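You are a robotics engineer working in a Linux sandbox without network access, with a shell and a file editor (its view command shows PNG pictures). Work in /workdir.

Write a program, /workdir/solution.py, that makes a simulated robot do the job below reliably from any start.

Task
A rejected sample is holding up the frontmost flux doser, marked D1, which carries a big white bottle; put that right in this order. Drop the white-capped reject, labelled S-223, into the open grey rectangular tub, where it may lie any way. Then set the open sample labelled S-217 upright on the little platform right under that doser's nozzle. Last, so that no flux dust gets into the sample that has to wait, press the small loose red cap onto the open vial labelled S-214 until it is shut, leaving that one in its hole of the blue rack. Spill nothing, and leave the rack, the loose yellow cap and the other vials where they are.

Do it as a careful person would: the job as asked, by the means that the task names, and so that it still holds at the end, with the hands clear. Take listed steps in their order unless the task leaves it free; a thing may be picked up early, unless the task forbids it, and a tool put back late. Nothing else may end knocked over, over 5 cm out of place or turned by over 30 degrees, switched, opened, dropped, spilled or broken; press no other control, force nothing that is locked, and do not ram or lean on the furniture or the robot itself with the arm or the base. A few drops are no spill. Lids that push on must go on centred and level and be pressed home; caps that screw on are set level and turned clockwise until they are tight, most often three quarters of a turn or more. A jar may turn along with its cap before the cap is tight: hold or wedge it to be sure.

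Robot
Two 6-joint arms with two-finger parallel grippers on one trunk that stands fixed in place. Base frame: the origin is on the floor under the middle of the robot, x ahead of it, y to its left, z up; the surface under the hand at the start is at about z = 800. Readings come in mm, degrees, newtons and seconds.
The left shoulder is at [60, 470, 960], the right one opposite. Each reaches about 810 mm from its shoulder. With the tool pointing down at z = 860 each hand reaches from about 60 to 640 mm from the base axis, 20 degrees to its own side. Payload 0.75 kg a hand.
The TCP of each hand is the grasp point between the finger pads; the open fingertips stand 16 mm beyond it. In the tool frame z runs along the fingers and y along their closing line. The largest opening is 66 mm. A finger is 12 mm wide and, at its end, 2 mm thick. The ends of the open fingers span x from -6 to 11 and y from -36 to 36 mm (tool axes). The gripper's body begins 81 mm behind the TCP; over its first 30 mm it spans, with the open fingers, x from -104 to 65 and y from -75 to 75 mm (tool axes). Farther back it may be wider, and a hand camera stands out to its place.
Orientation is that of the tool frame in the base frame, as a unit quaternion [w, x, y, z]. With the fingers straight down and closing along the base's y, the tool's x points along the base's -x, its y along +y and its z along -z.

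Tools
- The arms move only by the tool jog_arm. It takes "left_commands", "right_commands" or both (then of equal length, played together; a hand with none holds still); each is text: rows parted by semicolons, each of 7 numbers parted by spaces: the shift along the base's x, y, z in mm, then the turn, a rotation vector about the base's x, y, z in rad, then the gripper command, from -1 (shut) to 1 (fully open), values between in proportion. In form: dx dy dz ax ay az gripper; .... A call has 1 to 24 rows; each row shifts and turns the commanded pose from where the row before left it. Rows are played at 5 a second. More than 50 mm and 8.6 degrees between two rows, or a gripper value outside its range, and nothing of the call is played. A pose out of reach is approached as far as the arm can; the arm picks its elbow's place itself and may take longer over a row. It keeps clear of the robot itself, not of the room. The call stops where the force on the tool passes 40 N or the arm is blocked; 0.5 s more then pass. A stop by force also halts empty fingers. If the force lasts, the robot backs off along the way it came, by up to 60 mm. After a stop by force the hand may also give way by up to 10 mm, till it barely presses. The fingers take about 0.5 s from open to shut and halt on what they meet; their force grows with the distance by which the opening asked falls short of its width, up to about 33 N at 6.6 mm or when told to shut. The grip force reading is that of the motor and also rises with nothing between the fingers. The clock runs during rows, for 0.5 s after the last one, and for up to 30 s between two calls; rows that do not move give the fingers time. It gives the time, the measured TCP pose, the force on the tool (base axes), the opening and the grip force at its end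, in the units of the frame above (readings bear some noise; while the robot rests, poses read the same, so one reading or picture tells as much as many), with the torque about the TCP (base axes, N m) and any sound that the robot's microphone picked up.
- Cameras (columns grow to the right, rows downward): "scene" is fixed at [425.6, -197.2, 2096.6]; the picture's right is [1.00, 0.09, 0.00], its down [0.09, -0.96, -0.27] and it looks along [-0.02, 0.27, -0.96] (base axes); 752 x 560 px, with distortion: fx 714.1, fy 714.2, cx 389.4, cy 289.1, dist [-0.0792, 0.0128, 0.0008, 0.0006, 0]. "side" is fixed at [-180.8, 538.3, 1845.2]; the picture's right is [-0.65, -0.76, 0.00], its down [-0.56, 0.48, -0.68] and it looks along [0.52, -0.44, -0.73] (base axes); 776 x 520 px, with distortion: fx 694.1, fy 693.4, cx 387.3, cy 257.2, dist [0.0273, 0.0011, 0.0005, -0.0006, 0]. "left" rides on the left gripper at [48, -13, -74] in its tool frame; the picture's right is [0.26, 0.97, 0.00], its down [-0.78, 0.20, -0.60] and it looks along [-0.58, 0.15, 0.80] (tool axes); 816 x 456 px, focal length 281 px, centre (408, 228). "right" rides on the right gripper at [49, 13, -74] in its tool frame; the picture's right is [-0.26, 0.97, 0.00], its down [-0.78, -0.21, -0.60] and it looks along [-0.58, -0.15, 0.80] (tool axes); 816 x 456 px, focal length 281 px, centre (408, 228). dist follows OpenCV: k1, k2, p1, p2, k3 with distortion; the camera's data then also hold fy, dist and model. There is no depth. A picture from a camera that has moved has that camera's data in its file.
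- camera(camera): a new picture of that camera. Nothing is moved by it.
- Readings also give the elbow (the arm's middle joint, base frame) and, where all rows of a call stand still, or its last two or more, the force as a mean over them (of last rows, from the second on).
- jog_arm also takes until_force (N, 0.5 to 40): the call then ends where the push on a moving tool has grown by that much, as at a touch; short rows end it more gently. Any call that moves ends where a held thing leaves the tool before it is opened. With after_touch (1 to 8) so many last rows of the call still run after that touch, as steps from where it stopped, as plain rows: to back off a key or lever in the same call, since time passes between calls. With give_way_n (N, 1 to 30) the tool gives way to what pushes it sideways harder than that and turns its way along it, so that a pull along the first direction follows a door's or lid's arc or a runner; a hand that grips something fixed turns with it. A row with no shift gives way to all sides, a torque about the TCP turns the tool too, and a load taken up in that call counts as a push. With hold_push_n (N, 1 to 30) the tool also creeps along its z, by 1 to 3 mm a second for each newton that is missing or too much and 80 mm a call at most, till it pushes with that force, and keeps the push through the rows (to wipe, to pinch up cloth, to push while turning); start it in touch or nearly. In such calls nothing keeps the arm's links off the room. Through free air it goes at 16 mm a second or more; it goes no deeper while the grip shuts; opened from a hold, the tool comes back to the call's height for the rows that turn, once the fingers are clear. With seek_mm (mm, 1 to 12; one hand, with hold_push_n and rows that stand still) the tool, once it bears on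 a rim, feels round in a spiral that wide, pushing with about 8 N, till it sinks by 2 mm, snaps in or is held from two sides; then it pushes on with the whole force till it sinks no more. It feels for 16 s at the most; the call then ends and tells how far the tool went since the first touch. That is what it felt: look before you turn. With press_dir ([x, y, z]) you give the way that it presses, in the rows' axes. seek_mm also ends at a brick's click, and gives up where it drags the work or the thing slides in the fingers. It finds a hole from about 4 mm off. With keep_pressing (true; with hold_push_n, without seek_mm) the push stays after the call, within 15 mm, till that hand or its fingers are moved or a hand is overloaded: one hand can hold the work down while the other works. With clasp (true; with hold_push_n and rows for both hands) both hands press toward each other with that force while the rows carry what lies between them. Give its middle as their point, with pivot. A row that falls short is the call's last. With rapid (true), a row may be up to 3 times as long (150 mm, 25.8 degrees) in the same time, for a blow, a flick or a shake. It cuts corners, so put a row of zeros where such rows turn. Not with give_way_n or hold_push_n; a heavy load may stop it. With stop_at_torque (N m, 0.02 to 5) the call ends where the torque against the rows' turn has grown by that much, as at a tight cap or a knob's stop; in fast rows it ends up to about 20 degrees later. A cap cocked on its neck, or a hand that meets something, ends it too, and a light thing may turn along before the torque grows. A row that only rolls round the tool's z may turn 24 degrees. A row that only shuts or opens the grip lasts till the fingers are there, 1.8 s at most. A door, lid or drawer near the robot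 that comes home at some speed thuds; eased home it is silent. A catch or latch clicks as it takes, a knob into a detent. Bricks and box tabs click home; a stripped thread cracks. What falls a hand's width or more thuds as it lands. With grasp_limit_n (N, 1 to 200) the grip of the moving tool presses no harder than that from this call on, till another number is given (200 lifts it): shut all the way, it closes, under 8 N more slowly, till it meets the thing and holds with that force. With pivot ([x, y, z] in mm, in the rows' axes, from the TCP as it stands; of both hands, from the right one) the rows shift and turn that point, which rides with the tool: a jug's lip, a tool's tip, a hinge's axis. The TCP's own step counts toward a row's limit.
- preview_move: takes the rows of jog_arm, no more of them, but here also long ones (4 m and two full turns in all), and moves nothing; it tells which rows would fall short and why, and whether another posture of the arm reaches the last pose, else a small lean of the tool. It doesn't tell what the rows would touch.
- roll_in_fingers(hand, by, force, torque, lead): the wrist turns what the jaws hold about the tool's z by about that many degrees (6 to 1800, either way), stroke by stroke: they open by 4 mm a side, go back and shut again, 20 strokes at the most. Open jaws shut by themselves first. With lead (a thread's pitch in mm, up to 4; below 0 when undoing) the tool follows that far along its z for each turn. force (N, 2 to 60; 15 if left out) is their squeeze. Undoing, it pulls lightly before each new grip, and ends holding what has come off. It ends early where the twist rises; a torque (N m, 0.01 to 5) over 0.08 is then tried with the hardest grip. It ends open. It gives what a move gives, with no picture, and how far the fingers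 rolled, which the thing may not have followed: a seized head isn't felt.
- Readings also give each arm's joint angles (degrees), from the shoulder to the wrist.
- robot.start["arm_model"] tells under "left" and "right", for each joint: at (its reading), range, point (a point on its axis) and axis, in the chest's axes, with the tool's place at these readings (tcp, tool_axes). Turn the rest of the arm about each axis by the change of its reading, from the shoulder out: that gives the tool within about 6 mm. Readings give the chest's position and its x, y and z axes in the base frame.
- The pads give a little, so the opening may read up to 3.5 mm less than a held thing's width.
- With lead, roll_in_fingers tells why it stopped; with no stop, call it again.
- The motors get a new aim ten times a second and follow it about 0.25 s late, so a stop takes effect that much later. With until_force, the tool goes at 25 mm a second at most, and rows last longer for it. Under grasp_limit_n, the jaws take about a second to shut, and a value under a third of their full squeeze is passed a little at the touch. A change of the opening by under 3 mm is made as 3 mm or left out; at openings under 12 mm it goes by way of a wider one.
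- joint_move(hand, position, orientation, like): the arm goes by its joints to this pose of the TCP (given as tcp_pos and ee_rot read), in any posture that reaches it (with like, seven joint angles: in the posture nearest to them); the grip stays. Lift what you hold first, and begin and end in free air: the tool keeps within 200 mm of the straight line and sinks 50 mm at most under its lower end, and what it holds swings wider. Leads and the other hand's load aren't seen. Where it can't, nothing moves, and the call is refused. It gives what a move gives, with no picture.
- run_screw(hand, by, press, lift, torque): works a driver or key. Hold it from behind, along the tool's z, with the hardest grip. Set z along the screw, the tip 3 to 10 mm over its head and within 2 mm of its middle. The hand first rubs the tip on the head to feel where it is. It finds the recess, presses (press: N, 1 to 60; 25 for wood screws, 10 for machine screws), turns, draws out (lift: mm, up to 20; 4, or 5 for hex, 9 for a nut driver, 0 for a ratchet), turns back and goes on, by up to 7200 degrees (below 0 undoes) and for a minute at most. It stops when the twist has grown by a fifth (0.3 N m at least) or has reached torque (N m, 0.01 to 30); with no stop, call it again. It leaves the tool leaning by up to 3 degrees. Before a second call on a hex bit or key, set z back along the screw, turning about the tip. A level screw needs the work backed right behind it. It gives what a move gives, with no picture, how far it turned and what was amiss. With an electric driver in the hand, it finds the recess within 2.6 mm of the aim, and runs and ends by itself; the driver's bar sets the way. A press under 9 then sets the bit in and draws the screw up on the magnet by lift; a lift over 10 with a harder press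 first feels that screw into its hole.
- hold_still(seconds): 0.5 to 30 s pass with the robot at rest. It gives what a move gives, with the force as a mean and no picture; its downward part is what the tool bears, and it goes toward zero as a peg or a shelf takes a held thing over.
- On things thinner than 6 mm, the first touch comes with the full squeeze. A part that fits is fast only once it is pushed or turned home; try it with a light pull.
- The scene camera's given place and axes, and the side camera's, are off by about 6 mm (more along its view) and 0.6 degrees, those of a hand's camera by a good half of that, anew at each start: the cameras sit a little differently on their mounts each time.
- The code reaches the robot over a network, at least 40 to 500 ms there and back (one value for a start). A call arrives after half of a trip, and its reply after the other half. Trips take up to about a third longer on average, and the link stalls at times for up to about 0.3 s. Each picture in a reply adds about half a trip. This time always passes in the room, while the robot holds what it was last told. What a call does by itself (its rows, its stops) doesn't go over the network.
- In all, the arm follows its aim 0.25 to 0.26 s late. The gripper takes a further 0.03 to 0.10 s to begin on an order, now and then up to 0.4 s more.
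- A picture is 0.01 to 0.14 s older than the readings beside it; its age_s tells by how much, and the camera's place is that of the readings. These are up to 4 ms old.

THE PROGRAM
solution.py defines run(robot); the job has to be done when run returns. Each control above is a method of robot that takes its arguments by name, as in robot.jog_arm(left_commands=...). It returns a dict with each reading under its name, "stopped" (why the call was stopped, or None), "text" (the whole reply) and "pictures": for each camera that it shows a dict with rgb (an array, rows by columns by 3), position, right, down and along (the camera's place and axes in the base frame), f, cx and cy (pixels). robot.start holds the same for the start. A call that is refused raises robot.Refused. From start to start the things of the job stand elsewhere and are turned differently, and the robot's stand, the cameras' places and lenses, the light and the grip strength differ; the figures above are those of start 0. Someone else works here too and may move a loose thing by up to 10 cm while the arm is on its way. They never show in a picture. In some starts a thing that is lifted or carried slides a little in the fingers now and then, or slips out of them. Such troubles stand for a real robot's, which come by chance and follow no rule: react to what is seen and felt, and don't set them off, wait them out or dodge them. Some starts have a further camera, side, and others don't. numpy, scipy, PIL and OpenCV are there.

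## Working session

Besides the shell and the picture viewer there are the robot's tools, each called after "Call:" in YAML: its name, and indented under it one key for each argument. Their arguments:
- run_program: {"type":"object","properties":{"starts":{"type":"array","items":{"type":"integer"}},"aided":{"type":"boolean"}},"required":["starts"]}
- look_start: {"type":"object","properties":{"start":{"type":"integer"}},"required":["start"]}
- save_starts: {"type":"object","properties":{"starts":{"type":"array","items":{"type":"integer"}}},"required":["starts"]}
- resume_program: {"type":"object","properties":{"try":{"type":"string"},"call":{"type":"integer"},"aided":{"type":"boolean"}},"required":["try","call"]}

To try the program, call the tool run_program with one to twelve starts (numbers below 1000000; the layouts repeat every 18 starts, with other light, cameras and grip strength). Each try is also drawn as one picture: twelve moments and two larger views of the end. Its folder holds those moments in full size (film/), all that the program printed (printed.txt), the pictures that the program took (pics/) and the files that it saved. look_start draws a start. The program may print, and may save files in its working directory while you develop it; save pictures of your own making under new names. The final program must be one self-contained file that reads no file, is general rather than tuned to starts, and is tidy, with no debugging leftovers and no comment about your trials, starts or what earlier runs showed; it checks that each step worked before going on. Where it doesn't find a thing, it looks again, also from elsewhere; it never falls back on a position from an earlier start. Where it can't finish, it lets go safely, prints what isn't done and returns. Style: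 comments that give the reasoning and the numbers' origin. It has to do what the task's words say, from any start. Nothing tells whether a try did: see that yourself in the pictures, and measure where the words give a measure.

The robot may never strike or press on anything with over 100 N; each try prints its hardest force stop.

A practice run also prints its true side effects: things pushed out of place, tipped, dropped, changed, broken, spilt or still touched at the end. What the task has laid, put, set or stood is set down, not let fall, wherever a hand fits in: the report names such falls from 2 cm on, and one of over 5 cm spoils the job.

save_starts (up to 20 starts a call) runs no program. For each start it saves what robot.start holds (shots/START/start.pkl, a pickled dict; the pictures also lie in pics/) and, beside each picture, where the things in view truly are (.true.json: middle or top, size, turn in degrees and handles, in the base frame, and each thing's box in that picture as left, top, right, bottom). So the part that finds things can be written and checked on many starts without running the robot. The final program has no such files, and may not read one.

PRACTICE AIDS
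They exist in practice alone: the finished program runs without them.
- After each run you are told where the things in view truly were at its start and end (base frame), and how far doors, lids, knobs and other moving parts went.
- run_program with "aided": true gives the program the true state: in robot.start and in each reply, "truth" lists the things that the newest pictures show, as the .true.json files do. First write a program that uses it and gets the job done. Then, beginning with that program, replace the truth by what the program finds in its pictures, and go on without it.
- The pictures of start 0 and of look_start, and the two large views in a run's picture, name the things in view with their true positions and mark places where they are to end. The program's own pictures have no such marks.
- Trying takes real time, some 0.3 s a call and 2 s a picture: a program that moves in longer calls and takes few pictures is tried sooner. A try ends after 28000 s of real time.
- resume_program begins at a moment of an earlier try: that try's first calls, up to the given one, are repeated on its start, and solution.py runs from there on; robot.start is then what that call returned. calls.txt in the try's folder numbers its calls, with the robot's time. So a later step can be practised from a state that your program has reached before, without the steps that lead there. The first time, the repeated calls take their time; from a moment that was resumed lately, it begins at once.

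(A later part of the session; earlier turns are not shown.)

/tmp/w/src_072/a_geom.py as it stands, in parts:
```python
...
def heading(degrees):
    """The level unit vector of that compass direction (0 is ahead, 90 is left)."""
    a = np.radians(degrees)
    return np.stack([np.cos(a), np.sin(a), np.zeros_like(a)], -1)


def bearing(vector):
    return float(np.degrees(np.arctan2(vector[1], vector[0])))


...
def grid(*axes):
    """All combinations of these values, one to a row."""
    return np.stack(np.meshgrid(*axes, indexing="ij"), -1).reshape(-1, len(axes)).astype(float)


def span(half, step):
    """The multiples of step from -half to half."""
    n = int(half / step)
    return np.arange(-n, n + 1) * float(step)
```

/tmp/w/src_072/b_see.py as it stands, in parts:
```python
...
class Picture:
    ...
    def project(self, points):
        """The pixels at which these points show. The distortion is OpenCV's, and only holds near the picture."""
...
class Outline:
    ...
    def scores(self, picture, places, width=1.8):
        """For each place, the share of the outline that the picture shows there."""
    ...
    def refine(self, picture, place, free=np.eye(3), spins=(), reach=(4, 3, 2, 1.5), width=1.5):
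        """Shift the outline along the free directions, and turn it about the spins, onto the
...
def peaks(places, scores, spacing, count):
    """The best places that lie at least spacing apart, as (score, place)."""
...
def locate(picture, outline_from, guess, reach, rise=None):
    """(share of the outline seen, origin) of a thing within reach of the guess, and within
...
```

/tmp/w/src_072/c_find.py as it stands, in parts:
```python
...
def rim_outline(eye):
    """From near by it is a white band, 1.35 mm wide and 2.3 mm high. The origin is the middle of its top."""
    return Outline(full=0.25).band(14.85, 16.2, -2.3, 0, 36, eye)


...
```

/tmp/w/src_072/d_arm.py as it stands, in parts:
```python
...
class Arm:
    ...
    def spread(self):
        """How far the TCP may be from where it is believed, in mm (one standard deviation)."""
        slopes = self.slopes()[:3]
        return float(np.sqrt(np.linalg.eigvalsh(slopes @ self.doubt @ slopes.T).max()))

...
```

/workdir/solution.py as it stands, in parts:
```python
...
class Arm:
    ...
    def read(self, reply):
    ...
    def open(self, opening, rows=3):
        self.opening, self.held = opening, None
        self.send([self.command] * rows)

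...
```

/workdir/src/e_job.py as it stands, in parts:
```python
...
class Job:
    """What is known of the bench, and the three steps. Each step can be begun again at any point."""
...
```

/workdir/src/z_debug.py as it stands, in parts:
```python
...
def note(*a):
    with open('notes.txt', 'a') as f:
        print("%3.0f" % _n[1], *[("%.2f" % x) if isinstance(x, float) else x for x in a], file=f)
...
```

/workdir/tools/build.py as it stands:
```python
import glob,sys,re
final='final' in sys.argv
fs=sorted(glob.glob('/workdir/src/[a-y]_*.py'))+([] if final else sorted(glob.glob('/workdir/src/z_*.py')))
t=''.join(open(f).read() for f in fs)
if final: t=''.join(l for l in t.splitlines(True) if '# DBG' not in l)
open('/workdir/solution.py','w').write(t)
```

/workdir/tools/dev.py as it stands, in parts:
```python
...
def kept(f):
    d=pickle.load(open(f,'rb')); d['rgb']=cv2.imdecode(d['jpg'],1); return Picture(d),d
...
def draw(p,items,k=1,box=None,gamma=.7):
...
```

```bash
cd /workdir && for r in 072 073; do grep -E "side plan|sight S-217|survey" runs/${r}_start605006/notes.txt | cut -c1-170 | head -8; echo; done
cat > src/z_probe.py <<'EOF'


_fix_by = Job.fix_by
_count = {}
def _probe_fix_by(self, arm, picture, outline_from, place, least, extra):
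    f = sys._getframe(1)
    if f.f_code.co_name == 'first_sight':
        name = f.f_locals['name']
        _count[name] = _count.get(name, 0) + 1
        if _count[name] <= 1 + (len(name) + int(self.machine.origin[1])) % 3:
            reach = 2.5 * arm.spread() + extra
            share, found = locate(picture, outline_from, place, reach, min(reach, 18))
            note("  sight FORCED MISS", name, share, found - place)
            return False
    return _fix_by(self, arm, picture, outline_from, place, least, extra)
Job.fix_by = _probe_fix_by
EOF
python3 tools/build.py
```

```text
 10 survey: missing [] tub [251.5  66.  912. ] 127.00 sample [415. 196. 862.] cap [334.6 -67.9 807.8] waiting [ 455.1 -170.   866. ]
 55 survey: missing [] tub [251.5  66.  912. ] 128.00 sample [415. 196. 862.] cap [334.6 -67.8 807.8] waiting [ 455.3 -170.5  866. ]
 55 survey: missing [] tub [251.5  66.  912. ] 126.50 sample [415.  196.5 862. ] cap [334.6 -67.6 807.8] waiting [ 455.  -169.7  866. ]
 55 side plan 37.27 [411.  196.5 848.    0.   25. ]
 64   sight S-217 0.58 [-3.2 -5.5  6.5] reach 16
 69 survey: missing [] tub [251.5  66.  912. ] 126.50 sample [415. 196. 862.] cap [334.7 -67.6 807.8] waiting [ 455.2 -170.3  866. ]
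 69 side plan 36.98 [411. 196. 848.   0.  25.]
 77   sight S-217 0.57 [-3.9 -4.8  6.7] reach 28

  9 survey: missing [] tub [251.5  66.  912. ] 126.50 sample [415.  195.5 862. ] cap [334.6 -67.9 807.8] waiting [ 455.1 -169.9  866. ]
 55 survey: missing [] tub [251.5  66.  912. ] 127.00 sample [415. 196. 862.] cap [334.6 -67.8 807.8] waiting [ 455.3 -170.5  866. ]
 55 survey: missing [] tub [251.5  66.  912. ] 126.50 sample [415.  196.5 862. ] cap [334.6 -67.6 807.8] waiting [ 455.  -169.7  866. ]
 55 side plan 37.27 [411.  196.5 848.    0.   25. ]
 65   sight S-217 0.78 [-1.1 -2.6  1.1] reach 16
 69   sight S-217 0.41 [0.1 0.1 1. ] reach 15
111 survey: missing [] tub [251.5  66.  912. ] 126.50 sample [415.  196.5 862. ] cap [334.7 -67.6 807.8] waiting [ 455.2 -170.3  866. ]
```

Call:
run_program:
  starts: [605006,620001,621002,622003]

```text
start 605006: the program ran to its end; ended at 275 s after 139 calls; force stops 0; side effects: none; picture: runs/074_start605006/film.png
truly, at the start (base frame, mm): rejected sample vial middle [706.0, 320.0, 1026.0], turned -90.0 degrees; reject tub middle [267.0, 64.0, 856.0], turned 127.0 degrees; sample vial middle [430.0, 193.0, 831.0], turned -99.0 degrees; first doser stand top [706.0, 320.0, 995.0], turned -90.0 degrees; sample vial middle [471.0, -172.0, 835.0], turned -90.0 degrees; front mixer cup middle [481.0, 433.0, 1206.0], turned to 0.0 degrees (shut 0.0, open 360.0); front mixer clamp middle [471.0, 434.0, 1268.0], turned to 0.0 degrees (shut 0.0, open 155.0); front clamp shoe middle [471.0, 453.0, 1273.0], slid to -0.0 (shut 0.0, open 4.0); jar lid middle [485.0, -475.0, 859.0], turned -90.0 degrees; jar lid middle [485.0, -390.0, 859.0], turned -90.0 degrees; limestone jar middle [485.0, -475.0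, 831.0], turned -90.0 degrees; iron ore jar middle [485.0, -390.0, 831.0], turned -90.0 degrees; vial cap middle [350.0, -300.0, 804.0], turned -90.0 degrees; vial cap middle [471.0, -256.0, 865.0], turned -90.0 degrees; reset switch middle [521.0, 278.0, 860.0], turned to 60.0 degrees (shut 0.0, open 60.0); dosed sample vial middle [471.0, -256.0, 835.0], turned -90.0 degrees
truly, at the end (base frame, mm): rejected sample vial middle [266.0, 64.0, 835.0], turned -126.0 degrees; reject tub middle [267.0, 64.0, 856.0], turned 127.0 degrees; sample vial middle [706.0, 319.0, 1026.0], turned -83.0 degrees; first doser stand top [706.0, 320.0, 995.0], turned -90.0 degrees; sample vial middle [472.0, -171.0, 835.0], turned -89.0 degrees; front mixer cup middle [481.0, 433.0, 1206.0], turned to 0.0 degrees (shut 0.0, open 360.0); front clamp shoe middle [471.0, 453.0, 1273.0], slid to -0.0 (shut 0.0, open 4.0); front mixer clamp middle [471.0, 434.0, 1268.0], turned to 0.0 degrees (shut 0.0, open 155.0); jar lid middle [485.0, -475.0, 859.0], turned -90.0 degrees; jar lid middle [485.0, -390.0, 859.0], turned -90.0 degrees; limestone jar middle [485.0, -475.0, 831.0], turned -90.0 degrees; vial cap middle [350.0, -300.0, 804.0], turned -90.0 degrees; iron ore jar middle [485.0, -390.0, 831.0], turned -90.0 degrees; sponge middle [500.0, -650.0, 816.0]; vial cap middle [471.0, -256.0, 865.0], turned -90.0 degrees
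truly, parts that move: front mixer cup turns from 0 (shut) to 360 (open) degrees: 0 at the start, 0 to 0 on the way, 0 at the end; front mixer clamp turns from 0 (shut) to 155 (open) degrees: 0 at the start, 0 to 0 on the way, 0 at the end; front clamp shoe slides from 0 (shut) to 4 (open) mm: -0 at the start, -0 to -0 on the way, -0 at the end; reset switch turns from 0 (shut) to 60 (open) degrees: 60 at the start, 60 to 60 on the way, 60 at the end; extraction switch turns from 0 (shut) to 60 (open) degrees: 60 at the start, 60 to 60 on the way, 60 at the end; main switch turns from 0 (shut) to 90 (open) degrees: 90 at the start, 90 to 90 on the way, 90 at the end; doser dial turns from 0 (shut) to 135 (open) degrees: 0 at the start, 0 to 0 on the way, 0 at the end; grams dial turns from 0 (shut) to 100 (open) degrees: 0 at the start, 0 to 0 on the way, 0 at the end
Done.

start 620001: the program ran to its end; ended at 273 s after 133 calls; force stops 0; side effects: none; picture: runs/074_start620001/film.png
truly, at the start (base frame, mm): rejected sample vial middle [706.0, 320.0, 1026.0], turned -90.0 degrees; reject tub middle [381.0, 31.0, 856.0], turned 42.0 degrees; sample vial middle [294.0, 177.0, 831.0], turned -43.0 degrees; first doser stand top [706.0, 320.0, 995.0], turned -90.0 degrees; sample vial middle [423.0, -172.0, 835.0], turned -90.0 degrees; front mixer cup middle [481.0, 433.0, 1206.0], turned to 0.0 degrees (shut 0.0, open 360.0); front mixer clamp middle [471.0, 434.0, 1268.0], turned to 0.0 degrees (shut 0.0, open 155.0); jar lid middle [437.0, -475.0, 859.0], turned -90.0 degrees; jar lid middle [437.0, -390.0, 859.0], turned -90.0 degrees; limestone jar middle [437.0, -475.0, 831.0], turned -90.0 degrees; iron ore jar middle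 [437.0, -390.0, 831.0], turned -90.0 degrees; vial cap middle [423.0, -256.0, 865.0], turned -90.0 degrees; vial cap middle [350.0, -300.0, 804.0], turned -90.0 degrees; dosed sample vial middle [423.0, -256.0, 835.0], turned -90.0 degrees; sample spoon middle [472.0, -565.0, 807.0], turned 0.0 degrees; sponge middle [452.0, -650.0, 816.0]
truly, at the end (base frame, mm): rejected sample vial middle [378.0, 35.0, 835.0], turned 176.0 degrees; reject tub middle [381.0, 31.0, 856.0], turned 42.0 degrees; sample vial middle [706.0, 319.0, 1026.0], turned 85.0 degrees; first doser stand top [706.0, 320.0, 995.0], turned -90.0 degrees; sample vial middle [423.0, -171.0, 835.0], turned -89.0 degrees; front mixer cup middle [481.0, 433.0, 1206.0], turned to 0.0 degrees (shut 0.0, open 360.0); front mixer clamp middle [471.0, 434.0, 1268.0], turned to 0.0 degrees (shut 0.0, open 155.0); jar lid middle [437.0, -475.0, 859.0], turned -90.0 degrees; jar lid middle [437.0, -390.0, 859.0], turned -90.0 degrees; limestone jar middle [437.0, -475.0, 831.0], turned -90.0 degrees; iron ore jar middle [437.0, -390.0, 831.0], turned -90.0 degrees; vial cap middle [350.0, -300.0, 804.0], turned -90.0 degrees; vial cap middle [423.0, -256.0, 865.0], turned -90.0 degrees; sponge middle [452.0, -650.0, 816.0]; dosed sample vial middle [423.0, -256.0, 835.0], turned -90.0 degrees; sample spoon middle [472.0, -565.0, 807.0], turned 0.0 degrees
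truly, parts that move: front mixer cup turns from 0 (shut) to 360 (open) degrees: 0 at the start, 0 to 0 on the way, 0 at the end; front mixer clamp turns from 0 (shut) to 155 (open) degrees: 0 at the start, 0 to 0 on the way, 0 at the end; main switch turns from 0 (shut) to 90 (open) degrees: 90 at the start, 90 to 90 on the way, 90 at the end; extraction switch turns from 0 (shut) to 60 (open) degrees: 60 at the start, 60 to 60 on the way, 60 at the end; reset switch turns from 0 (shut) to 60 (open) degrees: 60 at the start, 60 to 60 on the way, 60 at the end; doser dial turns from 0 (shut) to 135 (open) degrees: 0 at the start, 0 to 0 on the way, 0 at the end; grams dial turns from 0 (shut) to 100 (open) degrees: 0 at the start, 0 to 0 on the way, 0 at the end; dose button slides from 0 (shut) to 4 (open) mm: -0 at the start, -0 to -0 on the way, -0 at the end
Done.

start 621002: the program ran to its end; ended at 303 s after 129 calls; force stops 0; side effects: none; picture: runs/074_start621002/film.png
truly, at the start (base frame, mm): rejected sample vial middle [756.0, 470.0, 1026.0], turned -90.0 degrees; reject tub middle [424.0, 351.0, 856.0], turned 29.0 degrees; sample vial middle [428.0, 266.0, 831.0], turned -106.0 degrees; first doser stand top [756.0, 470.0, 995.0], turned -90.0 degrees; sample vial middle [470.0, -22.0, 835.0], turned -90.0 degrees; front mixer clamp middle [521.0, 584.0, 1268.0], turned to 0.0 degrees (shut 0.0, open 155.0); front mixer cup middle [531.0, 583.0, 1206.0], turned to 0.0 degrees (shut 0.0, open 360.0); jar lid middle [484.0, -325.0, 859.0], turned -90.0 degrees; sponge middle [499.0, -500.0, 816.0]; limestone jar middle [484.0, -325.0, 831.0], turned -90.0 degrees; jar lid middle [484.0, -240.0, 859.0], turned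 -90.0 degrees; sample spoon middle [519.0, -415.0, 807.0], turned 0.0 degrees; iron ore jar middle [484.0, -240.0, 831.0], turned -90.0 degrees
truly, at the end (base frame, mm): rejected sample vial middle [424.0, 352.0, 835.0], turned -78.0 degrees; reject tub middle [424.0, 351.0, 856.0], turned 29.0 degrees; sample vial middle [754.0, 470.0, 1026.0], turned 174.0 degrees; first doser stand top [756.0, 470.0, 995.0], turned -90.0 degrees; sample vial middle [471.0, -21.0, 835.0], turned -90.0 degrees; front mixer cup middle [531.0, 583.0, 1206.0], turned to 0.0 degrees (shut 0.0, open 360.0); front mixer clamp middle [521.0, 584.0, 1268.0], turned to 0.0 degrees (shut 0.0, open 155.0); vial cap middle [424.0, 352.0, 865.0], turned -78.0 degrees; sponge middle [499.0, -500.0, 816.0]; jar lid middle [484.0, -325.0, 859.0], turned -90.0 degrees; limestone jar middle [484.0, -325.0, 831.0], turned -90.0 degrees
truly, parts that move: front mixer clamp turns from 0 (shut) to 155 (open) degrees: 0 at the start, 0 to 0 on the way, 0 at the end; front mixer cup turns from 0 (shut) to 360 (open) degrees: 0 at the start, 0 to 0 on the way, 0 at the end; reset switch turns from 0 (shut) to 60 (open) degrees: 60 at the start, 60 to 60 on the way, 60 at the end; extraction switch turns from 0 (shut) to 60 (open) degrees: 60 at the start, 60 to 60 on the way, 60 at the end; main switch turns from 0 (shut) to 90 (open) degrees: 90 at the start, 90 to 90 on the way, 90 at the end; doser dial turns from 0 (shut) to 135 (open) degrees: 0 at the start, 0 to 0 on the way, 0 at the end; grams dial turns from 0 (shut) to 100 (open) degrees: 0 at the start, 0 to 0 on the way, 0 at the end; dose button slides from 0 (shut) to 4 (open) mm: -0 at the start, -0 to -0 on the way, -0 at the end
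Done.

start 622003: the program ran to its end; ended at 293 s after 132 calls; force stops 0; side effects: none; picture: runs/074_start622003/film.png
truly, at the start (base frame, mm): rejected sample vial middle [706.0, 220.0, 1026.0], turned -90.0 degrees; reject tub middle [356.0, -14.0, 856.0], turned -173.0 degrees; sample vial middle [419.0, 105.0, 831.0], turned -120.0 degrees; first doser stand top [706.0, 220.0, 995.0], turned -90.0 degrees; sample vial middle [557.0, -272.0, 835.0], turned -90.0 degrees; front mixer cup middle [481.0, 333.0, 1206.0], turned to 0.0 degrees (shut 0.0, open 360.0); front mixer clamp middle [471.0, 334.0, 1268.0], turned to 0.0 degrees (shut 0.0, open 155.0); vial cap middle [350.0, -170.0, 804.0], turned -90.0 degrees; rear mixer button middle [529.0, -174.0, 856.0], slid to -0.0 (shut 0.0, open 4.0); front mixer button middle [529.0, -126.0, 856.0], slid to -0.0 (shut 0.0, open 4.0); dose button middle [529.0, -78.0, 856.0], slid to -0.0 (shut 0.0, open 4.0)
truly, at the end (base frame, mm): rejected sample vial middle [353.0, -16.0, 837.0], turned 164.0 degrees; reject tub middle [356.0, -14.0, 856.0], turned -173.0 degrees; sample vial middle [703.0, 221.0, 1026.0], turned -85.0 degrees; first doser stand top [706.0, 220.0, 995.0], turned -90.0 degrees; sample vial middle [558.0, -270.0, 835.0], turned -91.0 degrees; front mixer cup middle [481.0, 333.0, 1206.0], turned to 0.0 degrees (shut 0.0, open 360.0); front mixer clamp middle [471.0, 334.0, 1268.0], turned to 0.0 degrees (shut 0.0, open 155.0); vial cap middle [350.0, -400.0, 804.0], turned -90.0 degrees
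truly, parts that move: front mixer cup turns from 0 (shut) to 360 (open) degrees: 0 at the start, 0 to 0 on the way, 0 at the end; front mixer clamp turns from 0 (shut) to 155 (open) degrees: 0 at the start, 0 to 0 on the way, 0 at the end; rear mixer button slides from 0 (shut) to 4 (open) mm: -0 at the start, -0 to -0 on the way, -0 at the end; front mixer button slides from 0 (shut) to 4 (open) mm: -0 at the start, -0 to -0 on the way, -0 at the end; dose button slides from 0 (shut) to 4 (open) mm: -0 at the start, -0 to -0 on the way, -0 at the end; reset switch turns from 0 (shut) to 60 (open) degrees: 60 at the start, 60 to 60 on the way, 60 at the end; extraction switch turns from 0 (shut) to 60 (open) degrees: 60 at the start, 60 to 60 on the way, 60 at the end; main switch turns from 0 (shut) to 90 (open) degrees: 90 at the start, 90 to 90 on the way, 90 at the end
Done.
```

```bash
cd /workdir && for r in runs/074_start*; do echo $r; grep -E "FORCED|other view|AGAIN|askew|stopped|sight (the|S-217)" $r/notes.txt | cut -c1-100 | awk '{printf "%s |", $0} END{print ""}' | sed 's/  */ /g'; done; cat /tmp/w/endv.py | head -30
```

```text
runs/074_start605006
 39 sight FORCED MISS the tub 0.67 [ 2.4 0.2 -1.2] | 39 other view 0 -20 64.21 | 42 sight FORCED MISS the tub 0.71 [ 3. 0. -0.4] | 45 other view 30 0 61.65 | 47 sight the tub 0.67 [ 2.1 0.8 -0.6] reach 24 | 78 sight FORCED MISS S-217 0.79 [-1.2 -2. 1.2] | 78 other view 0 25 65.69 | 81 sight FORCED MISS S-217 1.00 [-1.2 -2.2 1.1] | 84 other view 30 0 36.89 | 87 sight FORCED MISS S-217 0.82 [-1.2 -2.5 1.7] | 90 other view -30 0 64.06 | 92 sight S-217 0.67 [-1.4 -2.1 0.5] reach 26 |150 sight FORCED MISS the rack 0.84 [12.9 -0. -0.8] |150 other view 0 25 68.00 |154 sight FORCED MISS the rack 0.71 [14. -0.5 -0.1] |159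 other view 30 0 68.00 |162 sight FORCED MISS the rack 0.79 [14.4 -1.1 0. ] |168 other view -30 0 68.00 |171 sight the rack 0.85 [12.5 -1.5 0.8] reach 54 |180 sight FORCED MISS the red cap 1.00 [ 1.7 -0.4 -3.4] |180 other view 0 25 43.36 |182 sight FORCED MISS the red cap 1.00 [ 1.5 -1.5 -0.1] |186 other view 30 0 64.59 |188 sight FORCED MISS the red cap 0.98 [ 1.9 1.3 -4.2] |192 other view -30 0 68.00 |194 sight the red cap 1.00 [ 1.2 -1.2 -2.8] reach 26 |243 cap lies 0.94 [-0.9 1.1 2.2] askew 0.34 |268 cap lies 0.90 [-0.3 1.5 1.2] askew 0.19 |
runs/074_start620001
 40 sight FORCED MISS the tub 0.67 [ 5.8 -0.1 2.2] | 40 other view 0 -20 58.02 | 43 sight the tub 0.75 [5.1 0.4 2.6] reach 22 | 76 sight FORCED MISS S-217 1.00 [ 1.6 -3.2 -1.3] | 76 other view 0 25 57.69 | 80 sight FORCED MISS S-217 1.00 [ 1.7 -3.6 -0.8] | 84 other view 30 0 64.14 | 86 sight S-217 1.00 [ 1.6 -3.7 -1.7] reach 23 |146 sight FORCED MISS the rack 1.00 [-17.4 22.3 -2. ] |146 other view 0 25 68.00 |151 sight FORCED MISS the rack 0.94 [-16.9 21.7 -3.4] |157 other view 30 0 68.00 |160 sight the rack 0.96 [-15.9 20.4 -2. ] reach 53 |170 sight FORCED MISS the red cap 0.81 [-1.6 -2.1 0. ] |170 other view 0 25 0.60 |170 other view 30 0 29.57 |170 other view -30 0 18.47 |170 AGAIN the red cap is not seen where it was 50.10 55.90 |184 sight the rack 0.85 [-0. 0.3 -0.2] reach 43 |190 sight FORCED MISS the red cap 0.77 [-1.6 -2.5 -0. ] |190 other view 0 25 0.36 |190 other view 30 0 28.43 |190 other view -30 0 17.28 |190 AGAIN the red cap is not seen where it was 50.10 55.90 |203 sight the rack 0.89 [ 0.1 0.1 -0.9] reach 41 |209 sight the red cap 0.83 [-0.9 -2.4 0.6] reach 11 |250 cap lies 0.85 [ 0.5 -0. 0.4] askew 0.19 |266 cap lies 0.79 [ 0.1 1.1 -0.7] askew 0.25 |
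runs/074_start621002
 41 sight FORCED MISS the tub 0.62 [ 0.3 4. -1.8] | 41 other view 0 -20 54.59 | 45 sight the tub 0.64 [ 0.6 4.3 -2. ] reach 20 | 53 AGAIN the tub is not seen under the hand 28.40 66.00 | 68 sight the tub 0.87 [-0.6 -0.4 1. ] reach 12 | 99 sight FORCED MISS S-217 1.00 [-0.8 -3. 1.6] | 99 other view 0 25 53.71 |103 sight FORCED MISS S-217 1.00 [-1. -3. 1.6] |106 other view 30 0 -68.82 |106 other view -30 0 63.08 |110 sight S-217 0.99 [-1.3 -3.9 1.9] reach 19 |176 sight FORCED MISS the rack 0.95 [ 6.7 9.2 -1.5] |176 other view 0 25 -64.12 |176 other view 30 0 68.00 |183 sight FORCED MISS the rack 0.91 [ 9.8 6.6 -1.4] |189 other view -30 0 68.00 |192 sight the rack 0.95 [12.3 4.5 -1.9] reach 53 |204 sight FORCED MISS the red cap 0.98 [-2. 1.1 0.4] |204 other view 0 25 -64.14 |204 other view 30 0 53.93 |208 sight FORCED MISS the red cap 1.00 [-1.8 1.5 0.6] |212 other view -30 0 56.35 |215 sight the red cap 1.00 [-2.1 0.6 1.1] reach 21 |277 cap lies 0.90 [-0.2 0.1 0.7] askew 0.15 |294 cap lies 0.90 [ 0.7 0.5 -0.3] askew 0.07 |
runs/074_start622003
 54 sight FORCED MISS the tub 0.82 [ 3.7 -2.8 -0.5] | 54 other view 0 -20 51.59 | 57 sight FORCED MISS the tub 0.73 [ 3.2 -2.6 -1.2] | 60 other view 30 0 -64.07 | 60 other view -30 0 59.13 | 63 sight FORCED MISS the tub 0.73 [ 3.1 -1.9 -0.4] | 66 AGAIN the tub is not seen where it was 28.10 65.90 | 82 sight the tub 0.73 [ 4.1 -2.7 0.6] reach 33 |112 sight FORCED MISS S-217 0.89 [-3.1 3.2 0.4] |112 other view 0 25 58.77 |115 sight S-217 1.00 [-1.8 2.7 0.5] reach 20 |177 sight FORCED MISS the rack 0.94 [ 5.1 -7.7 1. ] |177 other view 0 25 68.00 |182 sight the rack 0.87 [ 5.1 -8.4 1.5] reach 53 |193 sight FORCED MISS the red cap 0.81 [-3.9 -0.9 -0.9] |193 other view 0 25 53.89 |196 sight the red cap 1.00 [-3.7 -0.1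 0. ] reach 21 |271 cap lies 0.92 [ 0.8 1.8 -0.3] askew 0.09 |286 cap lies 0.94 [ 0.8 2. -1.1] askew 0.20 |
import cv2,glob,numpy as np,sys
tiles=[]
for r in sorted(glob.glob('/workdir/runs/%s_*'%sys.argv[1])):
    R=sorted(glob.glob(r+'/pics/*_right.png'))[-1]; L=sorted(glob.glob(r+'/pics/*_left.png'))[-1]
    a=cv2.imread(R); b=cv2.imread(L)
    m=(a[...,2].astype(int)-a[...,:2].max(2))>45
    n,lab,st,c=cv2.connectedComponentsWithStats(m.astype(np.uint8))
    k=1+np.argmin([np.hypot(*(c[i]-[400,130]))-0.1*min(st[i,4],3000) for i in range(1,n)]); u,v=c[k]
    Rr=80;Z=1.5
    ta=cv2.warpAffine(a,np.array([[Z,0,-Z*(u-Rr)],[0,Z,-Z*(v-Rr)]]),(240,240),flags=cv2.INTER_CUBIC)[::-1,::-1]
    tb=cv2.resize(b[0:400,250:570],(192,240))[::-1,::-1]
    t=np.ascontiguousarray(np.hstack([ta,tb])); cv2.putText(t,r.split('start')[1]+' '+open(r+'/printed.txt').read().strip()[:12],(3,14),0,0.5,(0,255,255),1)
    tiles.append(t)
while len(tiles)%3: tiles.append(0*tiles[0])
cv2.imwrite('/workdir/view/a.png',np.vstack([np.hstack(tiles[i:i+3]) for i in range(0,len(tiles),3)]))
```

```bash
cd /workdir && rm src/z_probe.py && python3 tools/build.py && sed -n '/^class Outline/,$p' src/b_see.py; cat tools/dev.py | head -40; ls runs/072_start605006 | head -14 | tr '\n' ' '
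```

```text
class Outline:
    """Points on a thing's edges, from its origin, each with the direction out of the thing.

    How well it fits is told as the share of its points that lie on clear edges: 0.8 or more for a
    thing in plain view, less by what the fingers hide, and 0.3 to 0.55 on mere clutter.
    """

    def __init__(self, layer="grey", full=0.25):
        self.layer, self.full = layer, full  # full: the contrast of a clear edge
        self.points, self.along, self.out = np.zeros((3, 0, 3))
        self.kind, self.turn = np.zeros(0, int), np.eye(3)

    def add(self, points, along, out, kind):
        self.points = np.r_[self.points, points]
        self.along = np.r_[self.along, np.broadcast_to(along, points.shape)]
        self.out = np.r_[self.out, np.broadcast_to(out, points.shape)]
        self.kind = np.r_[self.kind, np.full(len(points), kind)]
        return self

    def line(self, a, b, out, n, kind=STEP):
        a, b = np.array(a, float), np.array(b, float)
        points = a + (b - a) * (np.arange(n)[:, None] + 0.5) / n
        return self.add(points, (b - a) / np.linalg.norm(b - a), out, kind)

    def arc(self, radius, z, n, kind=STEP, middle=0.0, half=180.0, out=None):
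        angles = middle + half * ((np.arange(n) + 0.5) * 2 / n - 1)
        radial = heading(angles)
        return self.add(radial * radius + UP * z, heading(angles + 90), radial if out is None else out, kind)

    def flanks(self, radius, z0, z1, n, eye, kind=STEP):
        """Both sides of an upright cylinder as seen from eye (given from the origin)."""
        half = np.degrees(np.arccos(min(radius / max(np.hypot(eye[0], eye[1]), 1e-6), 1)))
        for out in heading(bearing(eye) + np.array([-half, half])):
            self.line(out * radius + UP * z0, out * radius + UP * z1, out, n, kind)
        return self

    def drum(self, radius, z0, z1, n, eye):
        """The silhouette of an upright cylinder: the far edge of the end that shows, the near edge of the other."""
        level = max(np.hypot(eye[0], eye[1]), radius)
        half, up = np.degrees(np.arccos(radius / level)), UP if eye[2] > z0 else -UP
        far, near = (z1, z0) if eye[2] > z0 else (z0, z1)
        steep = abs(eye[2]) > 0.5 * level
        self.arc(radius, far, round(n * (1 - half / 180)), STEP, bearing(eye) + 180, 180 - half, None if steep else up)
        return self.arc(radius, near, round(n * half / 180), STEP, bearing(eye), half, None if steep else -up)

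    def band(self, r0, r1, z0, z1, n, eye):
        """Both edges of a ring of that section: at each point, the two corners that stand out."""
        angles = np.arange(n) * 360 / n
        radial = heading(angles)
        middle = radial * (r0 + r1) / 2 + UP * (z0 + z1) / 2
        view = middle - eye
        outward, upward = -view[:, 2:], (view * radial).sum(1, keepdims=True)
        corner = radial * np.sign(outward) * (r1 - r0) / 2 + UP * np.sign(upward) * (z1 - z0) / 2
        out = (radial * outward + UP * upward) / np.hypot(outward, upward)
        # Seen nearly edge-on, the ring closes up and only its silhouette is left.
        for side in (-1, 1) if abs(eye[2]) > 0.14 * np.linalg.norm(eye) else (np.sign(outward),):
            self.add(middle + side * corner, heading(angles + 90), side * out, STEP)
        return self

    def turned(self, turn):
        self.points, self.along, self.out = (v @ turn.T for v in (self.points, self.along, self.out))
        self.turn = turn @ self.turn
        return self

    def pixels(self, picture, place):
        """The points in the picture, and the unit normals there that point outward."""
        points = self.points + place
        uv = picture.project(points)
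        tangent = picture.project(points + self.along * 0.2) - uv
        normal = tangent[:, ::-1] * [1, -1]
        normal /= np.linalg.norm(normal, axis=1, keepdims=True) + 1e-12
        outward = ((picture.project(points + self.out * 0.2) - uv) * normal).sum(1, keepdims=True)
        return uv, np.where(outward < 0, -normal, normal)

    def response(self, picture, uv, normal, width):
        """Edge contrast at the pixels uv (..., points, 2), sampled width pixels to each side."""
        inner = picture.sample(self.layer, uv - normal * width)
        outer = picture.sample(self.layer, uv + normal * width)
        value = np.where(self.kind == EITHER, np.abs(inner - outer), inner - outer)
        if (self.kind == RIDGE).any():
            ridge = 2 * picture.sample(self.layer, uv) - inner - outer - np.abs(inner - outer) / 2
            value = np.where(self.kind == RIDGE, ridge, value)
        return np.nan_to_num(value) / self.full

    def scores(self, picture, places, width=1.8):
        """For each place, the share of the outline that the picture shows there."""
        normal = self.pixels(picture, places.mean(0))[1]
        parts = []
        for chunk in np.array_split(places, len(places) // 4000 + 1):
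            uv = picture.project(chunk[:, None] + self.points)
            parts.append(np.clip(self.response(picture, uv, normal, width), -0.5, 1).mean(1))
        return np.concatenate(parts)

    def refine(self, picture, place, free=np.eye(3), spins=(), reach=(4, 3, 2, 1.5), width=1.5):
        """Shift the outline along the free directions, and turn it about the spins, onto the
        nearest edges. Returns the share of its points that then lie on an edge, and its place."""
        place, spins = np.array(place, float), np.radians(np.reshape(spins, (-1, 3)))
        for pixels in reach:
            uv, normal = self.pixels(picture, place)
            offsets = span(pixels, 0.25)
            value = self.response(picture, uv + offsets[:, None, None] * normal, normal, width)
            best = (value * (1 - 0.3 * (offsets[:, None] / pixels) ** 2)).argmax(0)
            near = np.abs(offsets[:, None] - offsets[best]) <= 0.75
            best = np.where(near, value, -np.inf).argmax(0)
            error, strength = offsets[best], np.clip(value[best, np.arange(len(best))], 0, 1)
            moves = [*free, *(np.cross(spin, self.points) for spin in spins)]  # of 1 mm or 1 degree
            slope = np.stack([((picture.project(self.points + place + d) - uv) * normal).sum(1) for d in moves], 1)
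            step = np.zeros(len(moves))
            for scale in (pixels, pixels / 2, 0.8, 0.6):
                weighted = slope.T * strength / (1 + ((error - slope @ step) / scale) ** 2) ** 2
                step = np.linalg.solve(weighted @ slope + np.eye(len(moves)) * 0.02, weighted @ error)
            place += step[:len(free)] @ free
            self.turned(Rotation.from_rotvec(step[len(free):] @ spins).as_matrix())
        return float(np.mean(strength * (np.abs(error - slope @ step) < 1.2))), place


def peaks(places, scores, spacing, count):
    """The best places that lie at least spacing apart, as (score, place)."""
    found, scores = [], scores.copy()
    for _ in range(count):
        k = scores.argmax()
        found.append((float(scores[k]), places[k]))
        scores[np.linalg.norm(places[:, :2] - places[k, :2], axis=1) < spacing] = -1
    return found


def locate(picture, outline_from, guess, reach, rise=None):
    """(share of the outline seen, origin) of a thing within reach of the guess, and within
    rise of its height. outline_from(eye) gives its outline as seen from there."""
    outline = outline_from(picture.pos - guess)
    view = guess + outline.points.mean(0) - picture.pos
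    distance = np.linalg.norm(view)
    across = heading(bearing(view) + 90)
    frame = np.array([view / distance, across, np.cross(view / distance, across)])
    # Steps of two pixels across the view; along it, of 2 % of the distance, which changes the size as little.
    step = max(2 * distance / picture.focal[0], reach / 40)
    shifts = grid(span(reach, min(0.02 * distance, reach)), span(reach, step), span(reach, step)) @ frame
    places = guess + shifts[np.abs(shifts[:, 2]) <= (rise or reach)]
    fits = []
    for _, place in peaks(places, outline.scores(picture, places), 0.02 * distance, 4):
        for _ in range(2):
            share, place = outline_from(picture.pos - place).refine(picture, place)
        fits.append((share, place))
    return max(fits, key=lambda fit: fit[0])


def locate_leaning(picture, outline_from, guess, reach, expected, axis, lean):
    """Like locate, for a thing that may be turned from the expected turn about that axis, by up
    to `lean` degrees. Also returns the turn that takes it from upright to how it is."""
    def leaning(turn):
        return lambda eye: outline_from(turn.T @ eye).turned(turn)

    fits = []
    for turn in Rotation.from_rotvec(np.radians(span(lean, 5))[:, None] * axis).as_matrix() @ expected:
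        share, place = locate(picture, leaning(turn), guess, reach)
        for _ in range(2):
            outline = leaning(turn)(picture.pos - place)
            share, place = outline.refine(picture, place, spins=axis)
            turn = outline.turn
        fits.append((share, place, turn))
    return max(fits, key=lambda fit: fit[0])


def lean_of(picture, outline_from, place):
    """By how many degrees a thing leans that was located at this place as if it were upright."""
    turn = np.eye(3)
    for _ in range(3):
        outline = outline_from(turn.T @ (picture.pos - place)).turned(turn)
        place = outline.refine(picture, place, spins=np.eye(3)[:2])[1]
        turn = outline.turn
    return float(np.degrees(np.arccos(min(turn[2, 2], 1))))
import sys,time,glob,pickle,os; sys.path.insert(0,'/workdir/tools'); sys.path.insert(0,'/workdir')
from common import *
from solution import *
def kept(f):
    d=pickle.load(open(f,'rb')); d['rgb']=cv2.imdecode(d['jpg'],1); return Picture(d),d
def shown(p,gamma=.7): return ((p.rgb[...,::-1]/255.)**gamma*255).astype(np.uint8).copy()
def draw(p,items,k=1,box=None,gamma=.7):
    im=shown(p,gamma); x0=y0=0
    if box: x0,y0,x1,y1=box; im=im[y0:y1,x0:x1]
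    im=cv2.resize(im,None,fx=k,fy=k,interpolation=cv2.INTER_CUBIC)
    for j,pts in enumerate(items):
        for u in p.project(pts).reshape(-1,2):
            c=((u-[x0,y0]+.5)*k-.5)
            if np.abs(c).max()<5000: cv2.circle(im,tuple((c*16).astype(int)),16,[(0,0,255),(255,0,255),(0,255,255),(255,128,0)][j%4],-1,cv2.LINE_AA,4)
    return im
def last(n=1): return sorted(glob.glob('/workdir/runs/*'))[-n]
calls.txt film film.png k001_fixed_view.pkl k002_view_doser.pkl k003_take_reject.pkl k004_take_reject.pkl k005_take_reject.pkl k006_drop_reject.pkl k007_fixed_view.pkl k008_fixed_view.pkl k009_fixed_view.pkl k010_take_vial.pkl k011_fixed_view.pkl 
```

```bash
cd /workdir && cat > /tmp/w/loc1.py <<'EOF'
import sys; sys.path.insert(0,'/workdir/tools')
from dev import *
np.set_printoptions(precision=2,suppress=True)
p,d=kept('runs/072_start605006/k010_take_vial.pkl')
guess=np.array([415,196,862.])
for reach in (10,16,28):
    print(reach, locate(p,rim_outline,guess,reach,min(reach,18)))
print(locate(p,rim_outline,guess+[-1.1,-2.6,1.1],4))
outline=rim_outline(p.pos-guess); reach=16
view = guess + outline.points.mean(0) - p.pos
distance = np.linalg.norm(view)
across = heading(bearing(view) + 90)
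frame = np.array([view / distance, across, np.cross(view / distance, across)])
step = max(2 * distance / p.focal[0], reach / 40)
shifts = grid(span(reach, min(0.02 * distance, reach)), span(reach, step), span(reach, step)) @ frame
places = guess + shifts[np.abs(shifts[:, 2]) <= 16]
for s,pl in peaks(places, outline.scores(p, places), 0.02 * distance, 12):
    q=pl
    for _ in range(2): sh,q=rim_outline(p.pos-q).refine(p,q)
    print(round(s,2),pl-guess,round(sh,2),q-guess)
u=p.project(guess[None])[0].astype(int)
box=(u[0]-60,u[1]-60,u[0]+60,u[1]+60)
a=guess+[-3.2,-5.5,6.5]; b=guess+[-1.1,-2.6,1.1]
cv2.imwrite('view/a.png',np.hstack([draw(p,[],3,box),draw(p,[rim_outline(p.pos-a).points+a],3,box),draw(p,[rim_outline(p.pos-b).points+b],3,box)]))
EOF
python3 /tmp/w/loc1.py; grep -n -A8 "^def rim_outline" src/c_find.py
```

```text
10 (0.5932301878929138, array([411.96, 190.97, 868.42]))
16 (0.5932301878929138, array([411.96, 190.97, 868.42]))
28 (0.5932301878929138, array([411.96, 190.97, 868.42]))
(0.584648609161377, array([411.87, 190.99, 868.46]))
0.61 [-3.06 -5.25  6.81] 0.58 [-3.35 -5.03  6.6 ]
0.56 [ 2.58 -4.59  3.03] 0.58 [-3.05 -4.99  6.39]
0.46 [-8.69 -5.91 10.6 ] 0.58 [-3.33 -5.02  6.6 ]
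0.41 [ 8.21 -3.93 -0.75] 0.59 [-3.04 -5.03  6.42]
0.32 [13.31 -4.55 -5.55] 0.58 [-3.16 -5.04  6.5 ]
0.29 [-14.19  -5.34   2.51] 0.32 [-7.18 -5.46 -3.12]
0.28 [-13.    -1.53  -7.33] 0.24 [-14.31  -1.45  -6.68]
0.27 [ -8.76 -13.26  -9.22] 0.28 [ -5.38 -11.45 -13.02]
0.27 [ -5.08  -1.82 -14.02] 0.4 [  5.12  -3.13 -21.53]
0.27 [-13.42   2.09  -7.33] 0.3 [-11.39   2.39  -9.16]
0.25 [-18.63  -2.19  -3.55] 0.25 [-13.21  -1.41  -8.01]
0.25 [ -3.13 -12.6  -13.01] 0.28 [  0.21 -10.53 -16.71]
105:def rim_outline(eye):
106-    """From near by it is a white band, 1.35 mm wide and 2.3 mm high. The origin is the middle of its top."""
107-    return Outline(full=0.25).band(14.85, 16.2, -2.3, 0, 36, eye)
108-
109-
110-def far_tub_outline(yaw):
111-    """From afar the tub's rim is a thin line that is lighter than the tub's inside."""
112-    outline = Outline(full=0.2)
113-    for side in range(4):
```

View /workdir/view/a.png

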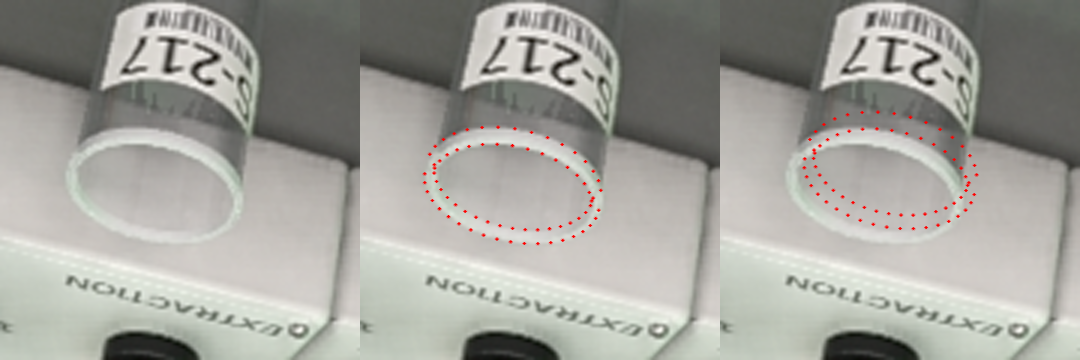

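```bash
cd /workdir && python3 tools/build.py final && grep -nE "DBG|note\(|keep\(|truly|BIAS|trace\(|pickle|open\(.*['\"]r|sys\." solution.py; awk 'length>120{print FILENAME": "FNR}' solution.py; wc -l solution.py; python3 -m pyflakes solution.py 2>&1 | head; python3 - <<'EOF'
import ast,re,collections
t=open('/workdir/solution.py').read(); tree=ast.parse(t)
names=[n.name for n in ast.walk(tree) if isinstance(n,(ast.FunctionDef,ast.ClassDef))]
for n in tree.body:
    if isinstance(n,ast.Assign):
        for x in ast.walk(n.targets[0]):
            if isinstance(x,ast.Name): names.append(x.id)
print([n for n in names if len(re.findall(r'\b'+n+r'\b',t))<2])
# unused locals / args
for f in ast.walk(tree):
    if isinstance(f,ast.FunctionDef):
        st={x.id for x in ast.walk(f) if isinstance(x,ast.Name) and isinstance(x.ctx,ast.Store)}|{a.arg for a in f.args.args}
        ld={x.id for x in ast.walk(f) if isinstance(x,ast.Name) and isinstance(x.ctx,ast.Load)}
        u=st-ld-{'_','self'}
        if u: print(f.name,u)
EOF
sed -n 1,200p solution.py
```

```text
848:    """One arm: where its hand truly is, which ways are free, and how to get it there despite its soft joints."""
895:        """The joints' readings at which the tool truly has these poses."""
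1928 solution.py
python3.13: No module named pyflakes
[]
"""Clear flux doser D1: drop reject S-223 into the tub, stand S-217 under the nozzle, shut S-214.

The left arm does the first two steps and the right arm the third.

The fixed cameras place the things to a centimetre or two, and the arms' readings are off by as
much, while the doser's cup leaves 3 mm of play and the cap 1.3 mm. So the fixed cameras only tell
where to go. There, the hand's own camera fits the outline of the thing at hand to its picture, and
a Kalman filter turns each fit into a correction of the arm's readings. Every move is planned
against a model of the machine, which is placed by the coloured marks on its control panel.

A step that meets something unexpected (a thing moved, slipped or askew) raises Again: the hand
backs out, the bench is looked over anew and the step goes on from what is found.

Units are mm, degrees and newtons in the robot's base frame, unless a comment says otherwise.
"""
import numpy as np
import cv2
from scipy.sparse.csgraph import dijkstra
from scipy.spatial.transform import Rotation

# ---------------------------------------------------------------------------
# Sizes of the things, as measured in close pictures. Names in _Z, _TOP and _TIP are above the floor.
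# ---------------------------------------------------------------------------
BENCH_Z = 800.0
VIAL_R, VIAL_H = 15.5, 62.0
CAP_R, CAP_H, CAP_LID = 18.3, 7.8, 2.6  # lid: how far a shut cap's top lies over the vial's rim
TUB_L, TUB_W, TUB_H = 85.0, 70.0, 112.0
RACK_L, RACK_W, RACK_H, RACK_PITCH, RACK_FLOOR = 174.0, 86.0, 43.0, 42.0, 4.0
SEAT_Z, CUP_TOP, NOZZLE_TIP = 995.0, 1009.5, 1084.4  # a vial stands in a cup on the doser's platform

UP = np.array([0.0, 0.0, 1.0])


def about(axis, angle):
    """Rotation matrices about x, y or z (0, 1, 2) for one angle or an array of angles."""
    angle = np.asarray(angle, float)
    i, j = (axis + 1) % 3, (axis + 2) % 3
    m = np.zeros(angle.shape + (3, 3))
    m[..., axis, axis] = 1
    m[..., i, i] = m[..., j, j] = np.cos(angle)
    m[..., j, i] = np.sin(angle)
    m[..., i, j] = -np.sin(angle)
    return m


def heading(degrees):
    """The level unit vector of that compass direction (0 is ahead, 90 is left)."""
    a = np.radians(degrees)
    return np.stack([np.cos(a), np.sin(a), np.zeros_like(a)], -1)


def bearing(vector):
    return float(np.degrees(np.arctan2(vector[1], vector[0])))


def at_height(point, z):
    return np.array([point[0], point[1], z], float)


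def apart(a, b):
    """Distance on the level."""
    return float(np.hypot(a[0] - b[0], a[1] - b[1]))


def grid(*axes):
    """All combinations of these values, one to a row."""
    return np.stack(np.meshgrid(*axes, indexing="ij"), -1).reshape(-1, len(axes)).astype(float)


def span(half, step):
    """The multiples of step from -half to half."""
    n = int(half / step)
    return np.arange(-n, n + 1) * float(step)


# ---------------------------------------------------------------------------
# Pictures, and outlines that are fitted to them
# ---------------------------------------------------------------------------
class Picture:
    """A camera's picture with its geometry, and layers that bring out brightness and each colour."""

    def __init__(self, data):
        self.rgb = np.asarray(data["rgb"])
        self.pos = np.array(data["position"], float)
        u, _, v = np.linalg.svd(np.c_[data["right"], data["down"], data["along"]])
        self.axes = u @ v
        self.focal = np.array([data["f"], data.get("fy", data["f"])], float)
        self.centre = np.array([data["cx"], data["cy"]], float)
        self.dist = np.array(data.get("dist", np.zeros(5)), float)
        soft = cv2.GaussianBlur(self.rgb.astype(np.float32), (0, 0), 0.7)
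        r, g, b = np.moveaxis(soft, 2, 0)
        # Logarithms and ratios do not change with the exposure. The added
        # constants keep the grain of nearly black parts from looking like edges.
        self.layers = {
            "grey": np.log(soft.mean(2) + 25),
            "white": np.log((soft.min(2) + 25) / (np.median(soft) + 25)),
            "red": (r - np.maximum(g, b)) / (r + 30),
            "green": (g - np.maximum(r, b)) / (g + 30),
            "blue": (b - np.maximum(r, g)) / (b + 30),
            "yellow": (np.minimum(r, g) - b) / (np.maximum(r, g) + 30),
        }

    def project(self, points):
        """The pixels at which these points show. The distortion is OpenCV's, and only holds near the picture."""
        c = (np.asarray(points) - self.pos) @ self.axes
        xy = c[..., :2] / np.maximum(c[..., 2:], 1.0)
        if self.dist.any():
            k1, k2, p1, p2, k3 = self.dist
            x, y = np.clip(xy[..., 0], -1.2, 1.2), np.clip(xy[..., 1], -1.2, 1.2)
            rr = x * x + y * y
            k = 1 + rr * (k1 + rr * (k2 + rr * k3))
            xy = np.stack([x * k + 2 * p1 * x * y + p2 * (rr + 2 * x * x),
                           y * k + 2 * p2 * x * y + p1 * (rr + 2 * y * y)], -1)
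        return xy * self.focal + self.centre

    def rays(self, pixels):
        xy = (np.asarray(pixels, float).reshape(-1, 1, 2) - self.centre) / self.focal
        xy = cv2.undistortPoints(xy, np.eye(3), self.dist)[:, 0]
        return np.c_[xy, np.ones(len(xy))] @ self.axes.T

    def on_plane(self, pixels, z):
        rays = self.rays(pixels)
        return self.pos + rays * ((z - self.pos[2]) / np.minimum(rays[:, 2:], -1e-3))

    def mm_per_pixel(self, point):
        return float(np.linalg.norm(point - self.pos) / self.focal[0])

    def sample(self, layer, pixels):
        """Values of a layer at these pixels; NaN outside the picture."""
        flat = np.asarray(pixels, np.float32).reshape(-1, 2)
        n = len(flat)
        flat = np.pad(flat, ((0, -n % 1024), (0, 0))).reshape(-1, 1024, 2)  # remap limits a side's length
        out = cv2.remap(self.layers[layer], flat, None, cv2.INTER_LINEAR, borderValue=np.nan)
        return out.ravel()[:n].reshape(np.shape(pixels)[:-1])

    def blobs(self, layer, least, z):
        """(middle, diameter) of each patch of a colour, taken to lie level at height z."""
        mask = (self.layers[layer] > least).astype(np.uint8)
        found = []
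        for contour in cv2.findContours(mask, cv2.RETR_EXTERNAL, cv2.CHAIN_APPROX_NONE)[0]:
            if len(contour) < 10:
                continue
            hull = self.on_plane(cv2.convexHull(contour), z)
            m = cv2.moments(hull[:, :2].astype(np.float32))
            if m["m00"] > 20:
                middle = np.array([m["m10"] / m["m00"], m["m01"] / m["m00"], z])
                found.append((middle, 2 * np.sqrt(m["m00"] / np.pi) + self.mm_per_pixel(middle)))
        return found

    def true_turn(self, bench_yaw):
        """The turn that takes the camera's axes as read to its true ones, or None.

        Nearly all straight edges of the machine run along the bench's three axes, so
        the plane through the camera and such an edge contains one of those axes.
        """
        grey = np.sqrt(cv2.cvtColor(self.rgb, cv2.COLOR_RGB2GRAY) / 255.0)
        lines = cv2.createLineSegmentDetector().detect((grey * 255).astype(np.uint8))[0]
        if lines is None:
            return None
        lines = lines[:, 0]
        length = np.linalg.norm(lines[:, 2:] - lines[:, :2], axis=1)
        lines, length = lines[length > 18], length[length > 18]
        if len(lines) < 20:
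            return None
        bench = about(2, np.radians(bench_yaw))
        normals = np.cross(self.rays(lines[:, :2]), self.rays(lines[:, 2:])) @ bench
        normals /= np.linalg.norm(normals, axis=1, keepdims=True)
        noise = np.hypot(0.45 / length, 0.002)  # half a pixel over the edge's length
        # Vote among the turns that the readings' error allows (up to 6 degrees), then refine the winner.
        steps = np.radians(span(7.5, 1.25))
        turns = Rotation.from_rotvec(grid(steps, steps, steps)).as_matrix()
        misfit = np.abs(turns @ normals.T).min(1)
        votes = np.exp(-0.5 * (misfit / np.hypot(noise, 0.012)) ** 2) @ np.minimum(length, 80)
        turn = turns[votes.argmax()]
        for slack in (0.012, 0.008, 0.004, 0.002, 0, 0):
            n = normals @ turn.T
            axis = np.abs(n).argmin(1)
            error, slope = n[np.arange(len(n)), axis], np.cross(n, np.eye(3)[axis])
            sigma = np.hypot(noise, slack)
            weighted = slope.T / (sigma * (1 + (error / sigma / 1.5) ** 2)) ** 2
            information = weighted @ slope + np.eye(3) * 400  # known to 0.05 rad beforehand
            turn = Rotation.from_rotvec(-np.linalg.solve(information, weighted @ error)).as_matrix() @ turn
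        if np.sqrt(np.diag(np.linalg.inv(information))).max() > np.radians(0.6):
            return None
        return bench @ turn @ bench.T


# Kinds of edge: brighter inside than outside, a thin bright line, or a step either way.
STEP, RIDGE, EITHER = 0, 1, 2


class Outline:
    """Points on a thing's edges, from its origin, each with the direction out of the thing.

    How well it fits is told as the share of its points that lie on clear edges: 0.8 or more for a
    thing in plain view, less by what the fingers hide, and 0.3 to 0.55 on mere clutter.
    """

    def __init__(self, layer="grey", full=0.25):
        self.layer, self.full = layer, full  # full: the contrast of a clear edge
```

```bash
cd /workdir && cp solution.py /tmp/w/final_075.py && md5sum solution.py && python3 -c "print([(s,s%18) for s in range(700001,700001+18*1001,1001)])"
```

```text
c0a3be537b60acd4d22ff01cb85c0b9a  solution.py
[(700001, 17), (701002, 10), (702003, 3), (703004, 14), (704005, 7), (705006, 0), (706007, 11), (707008, 4), (708009, 15), (709010, 8), (710011, 1), (711012, 12), (712013, 5), (713014, 16), (714015, 9), (715016, 2), (716017, 13), (717018, 6)]
```

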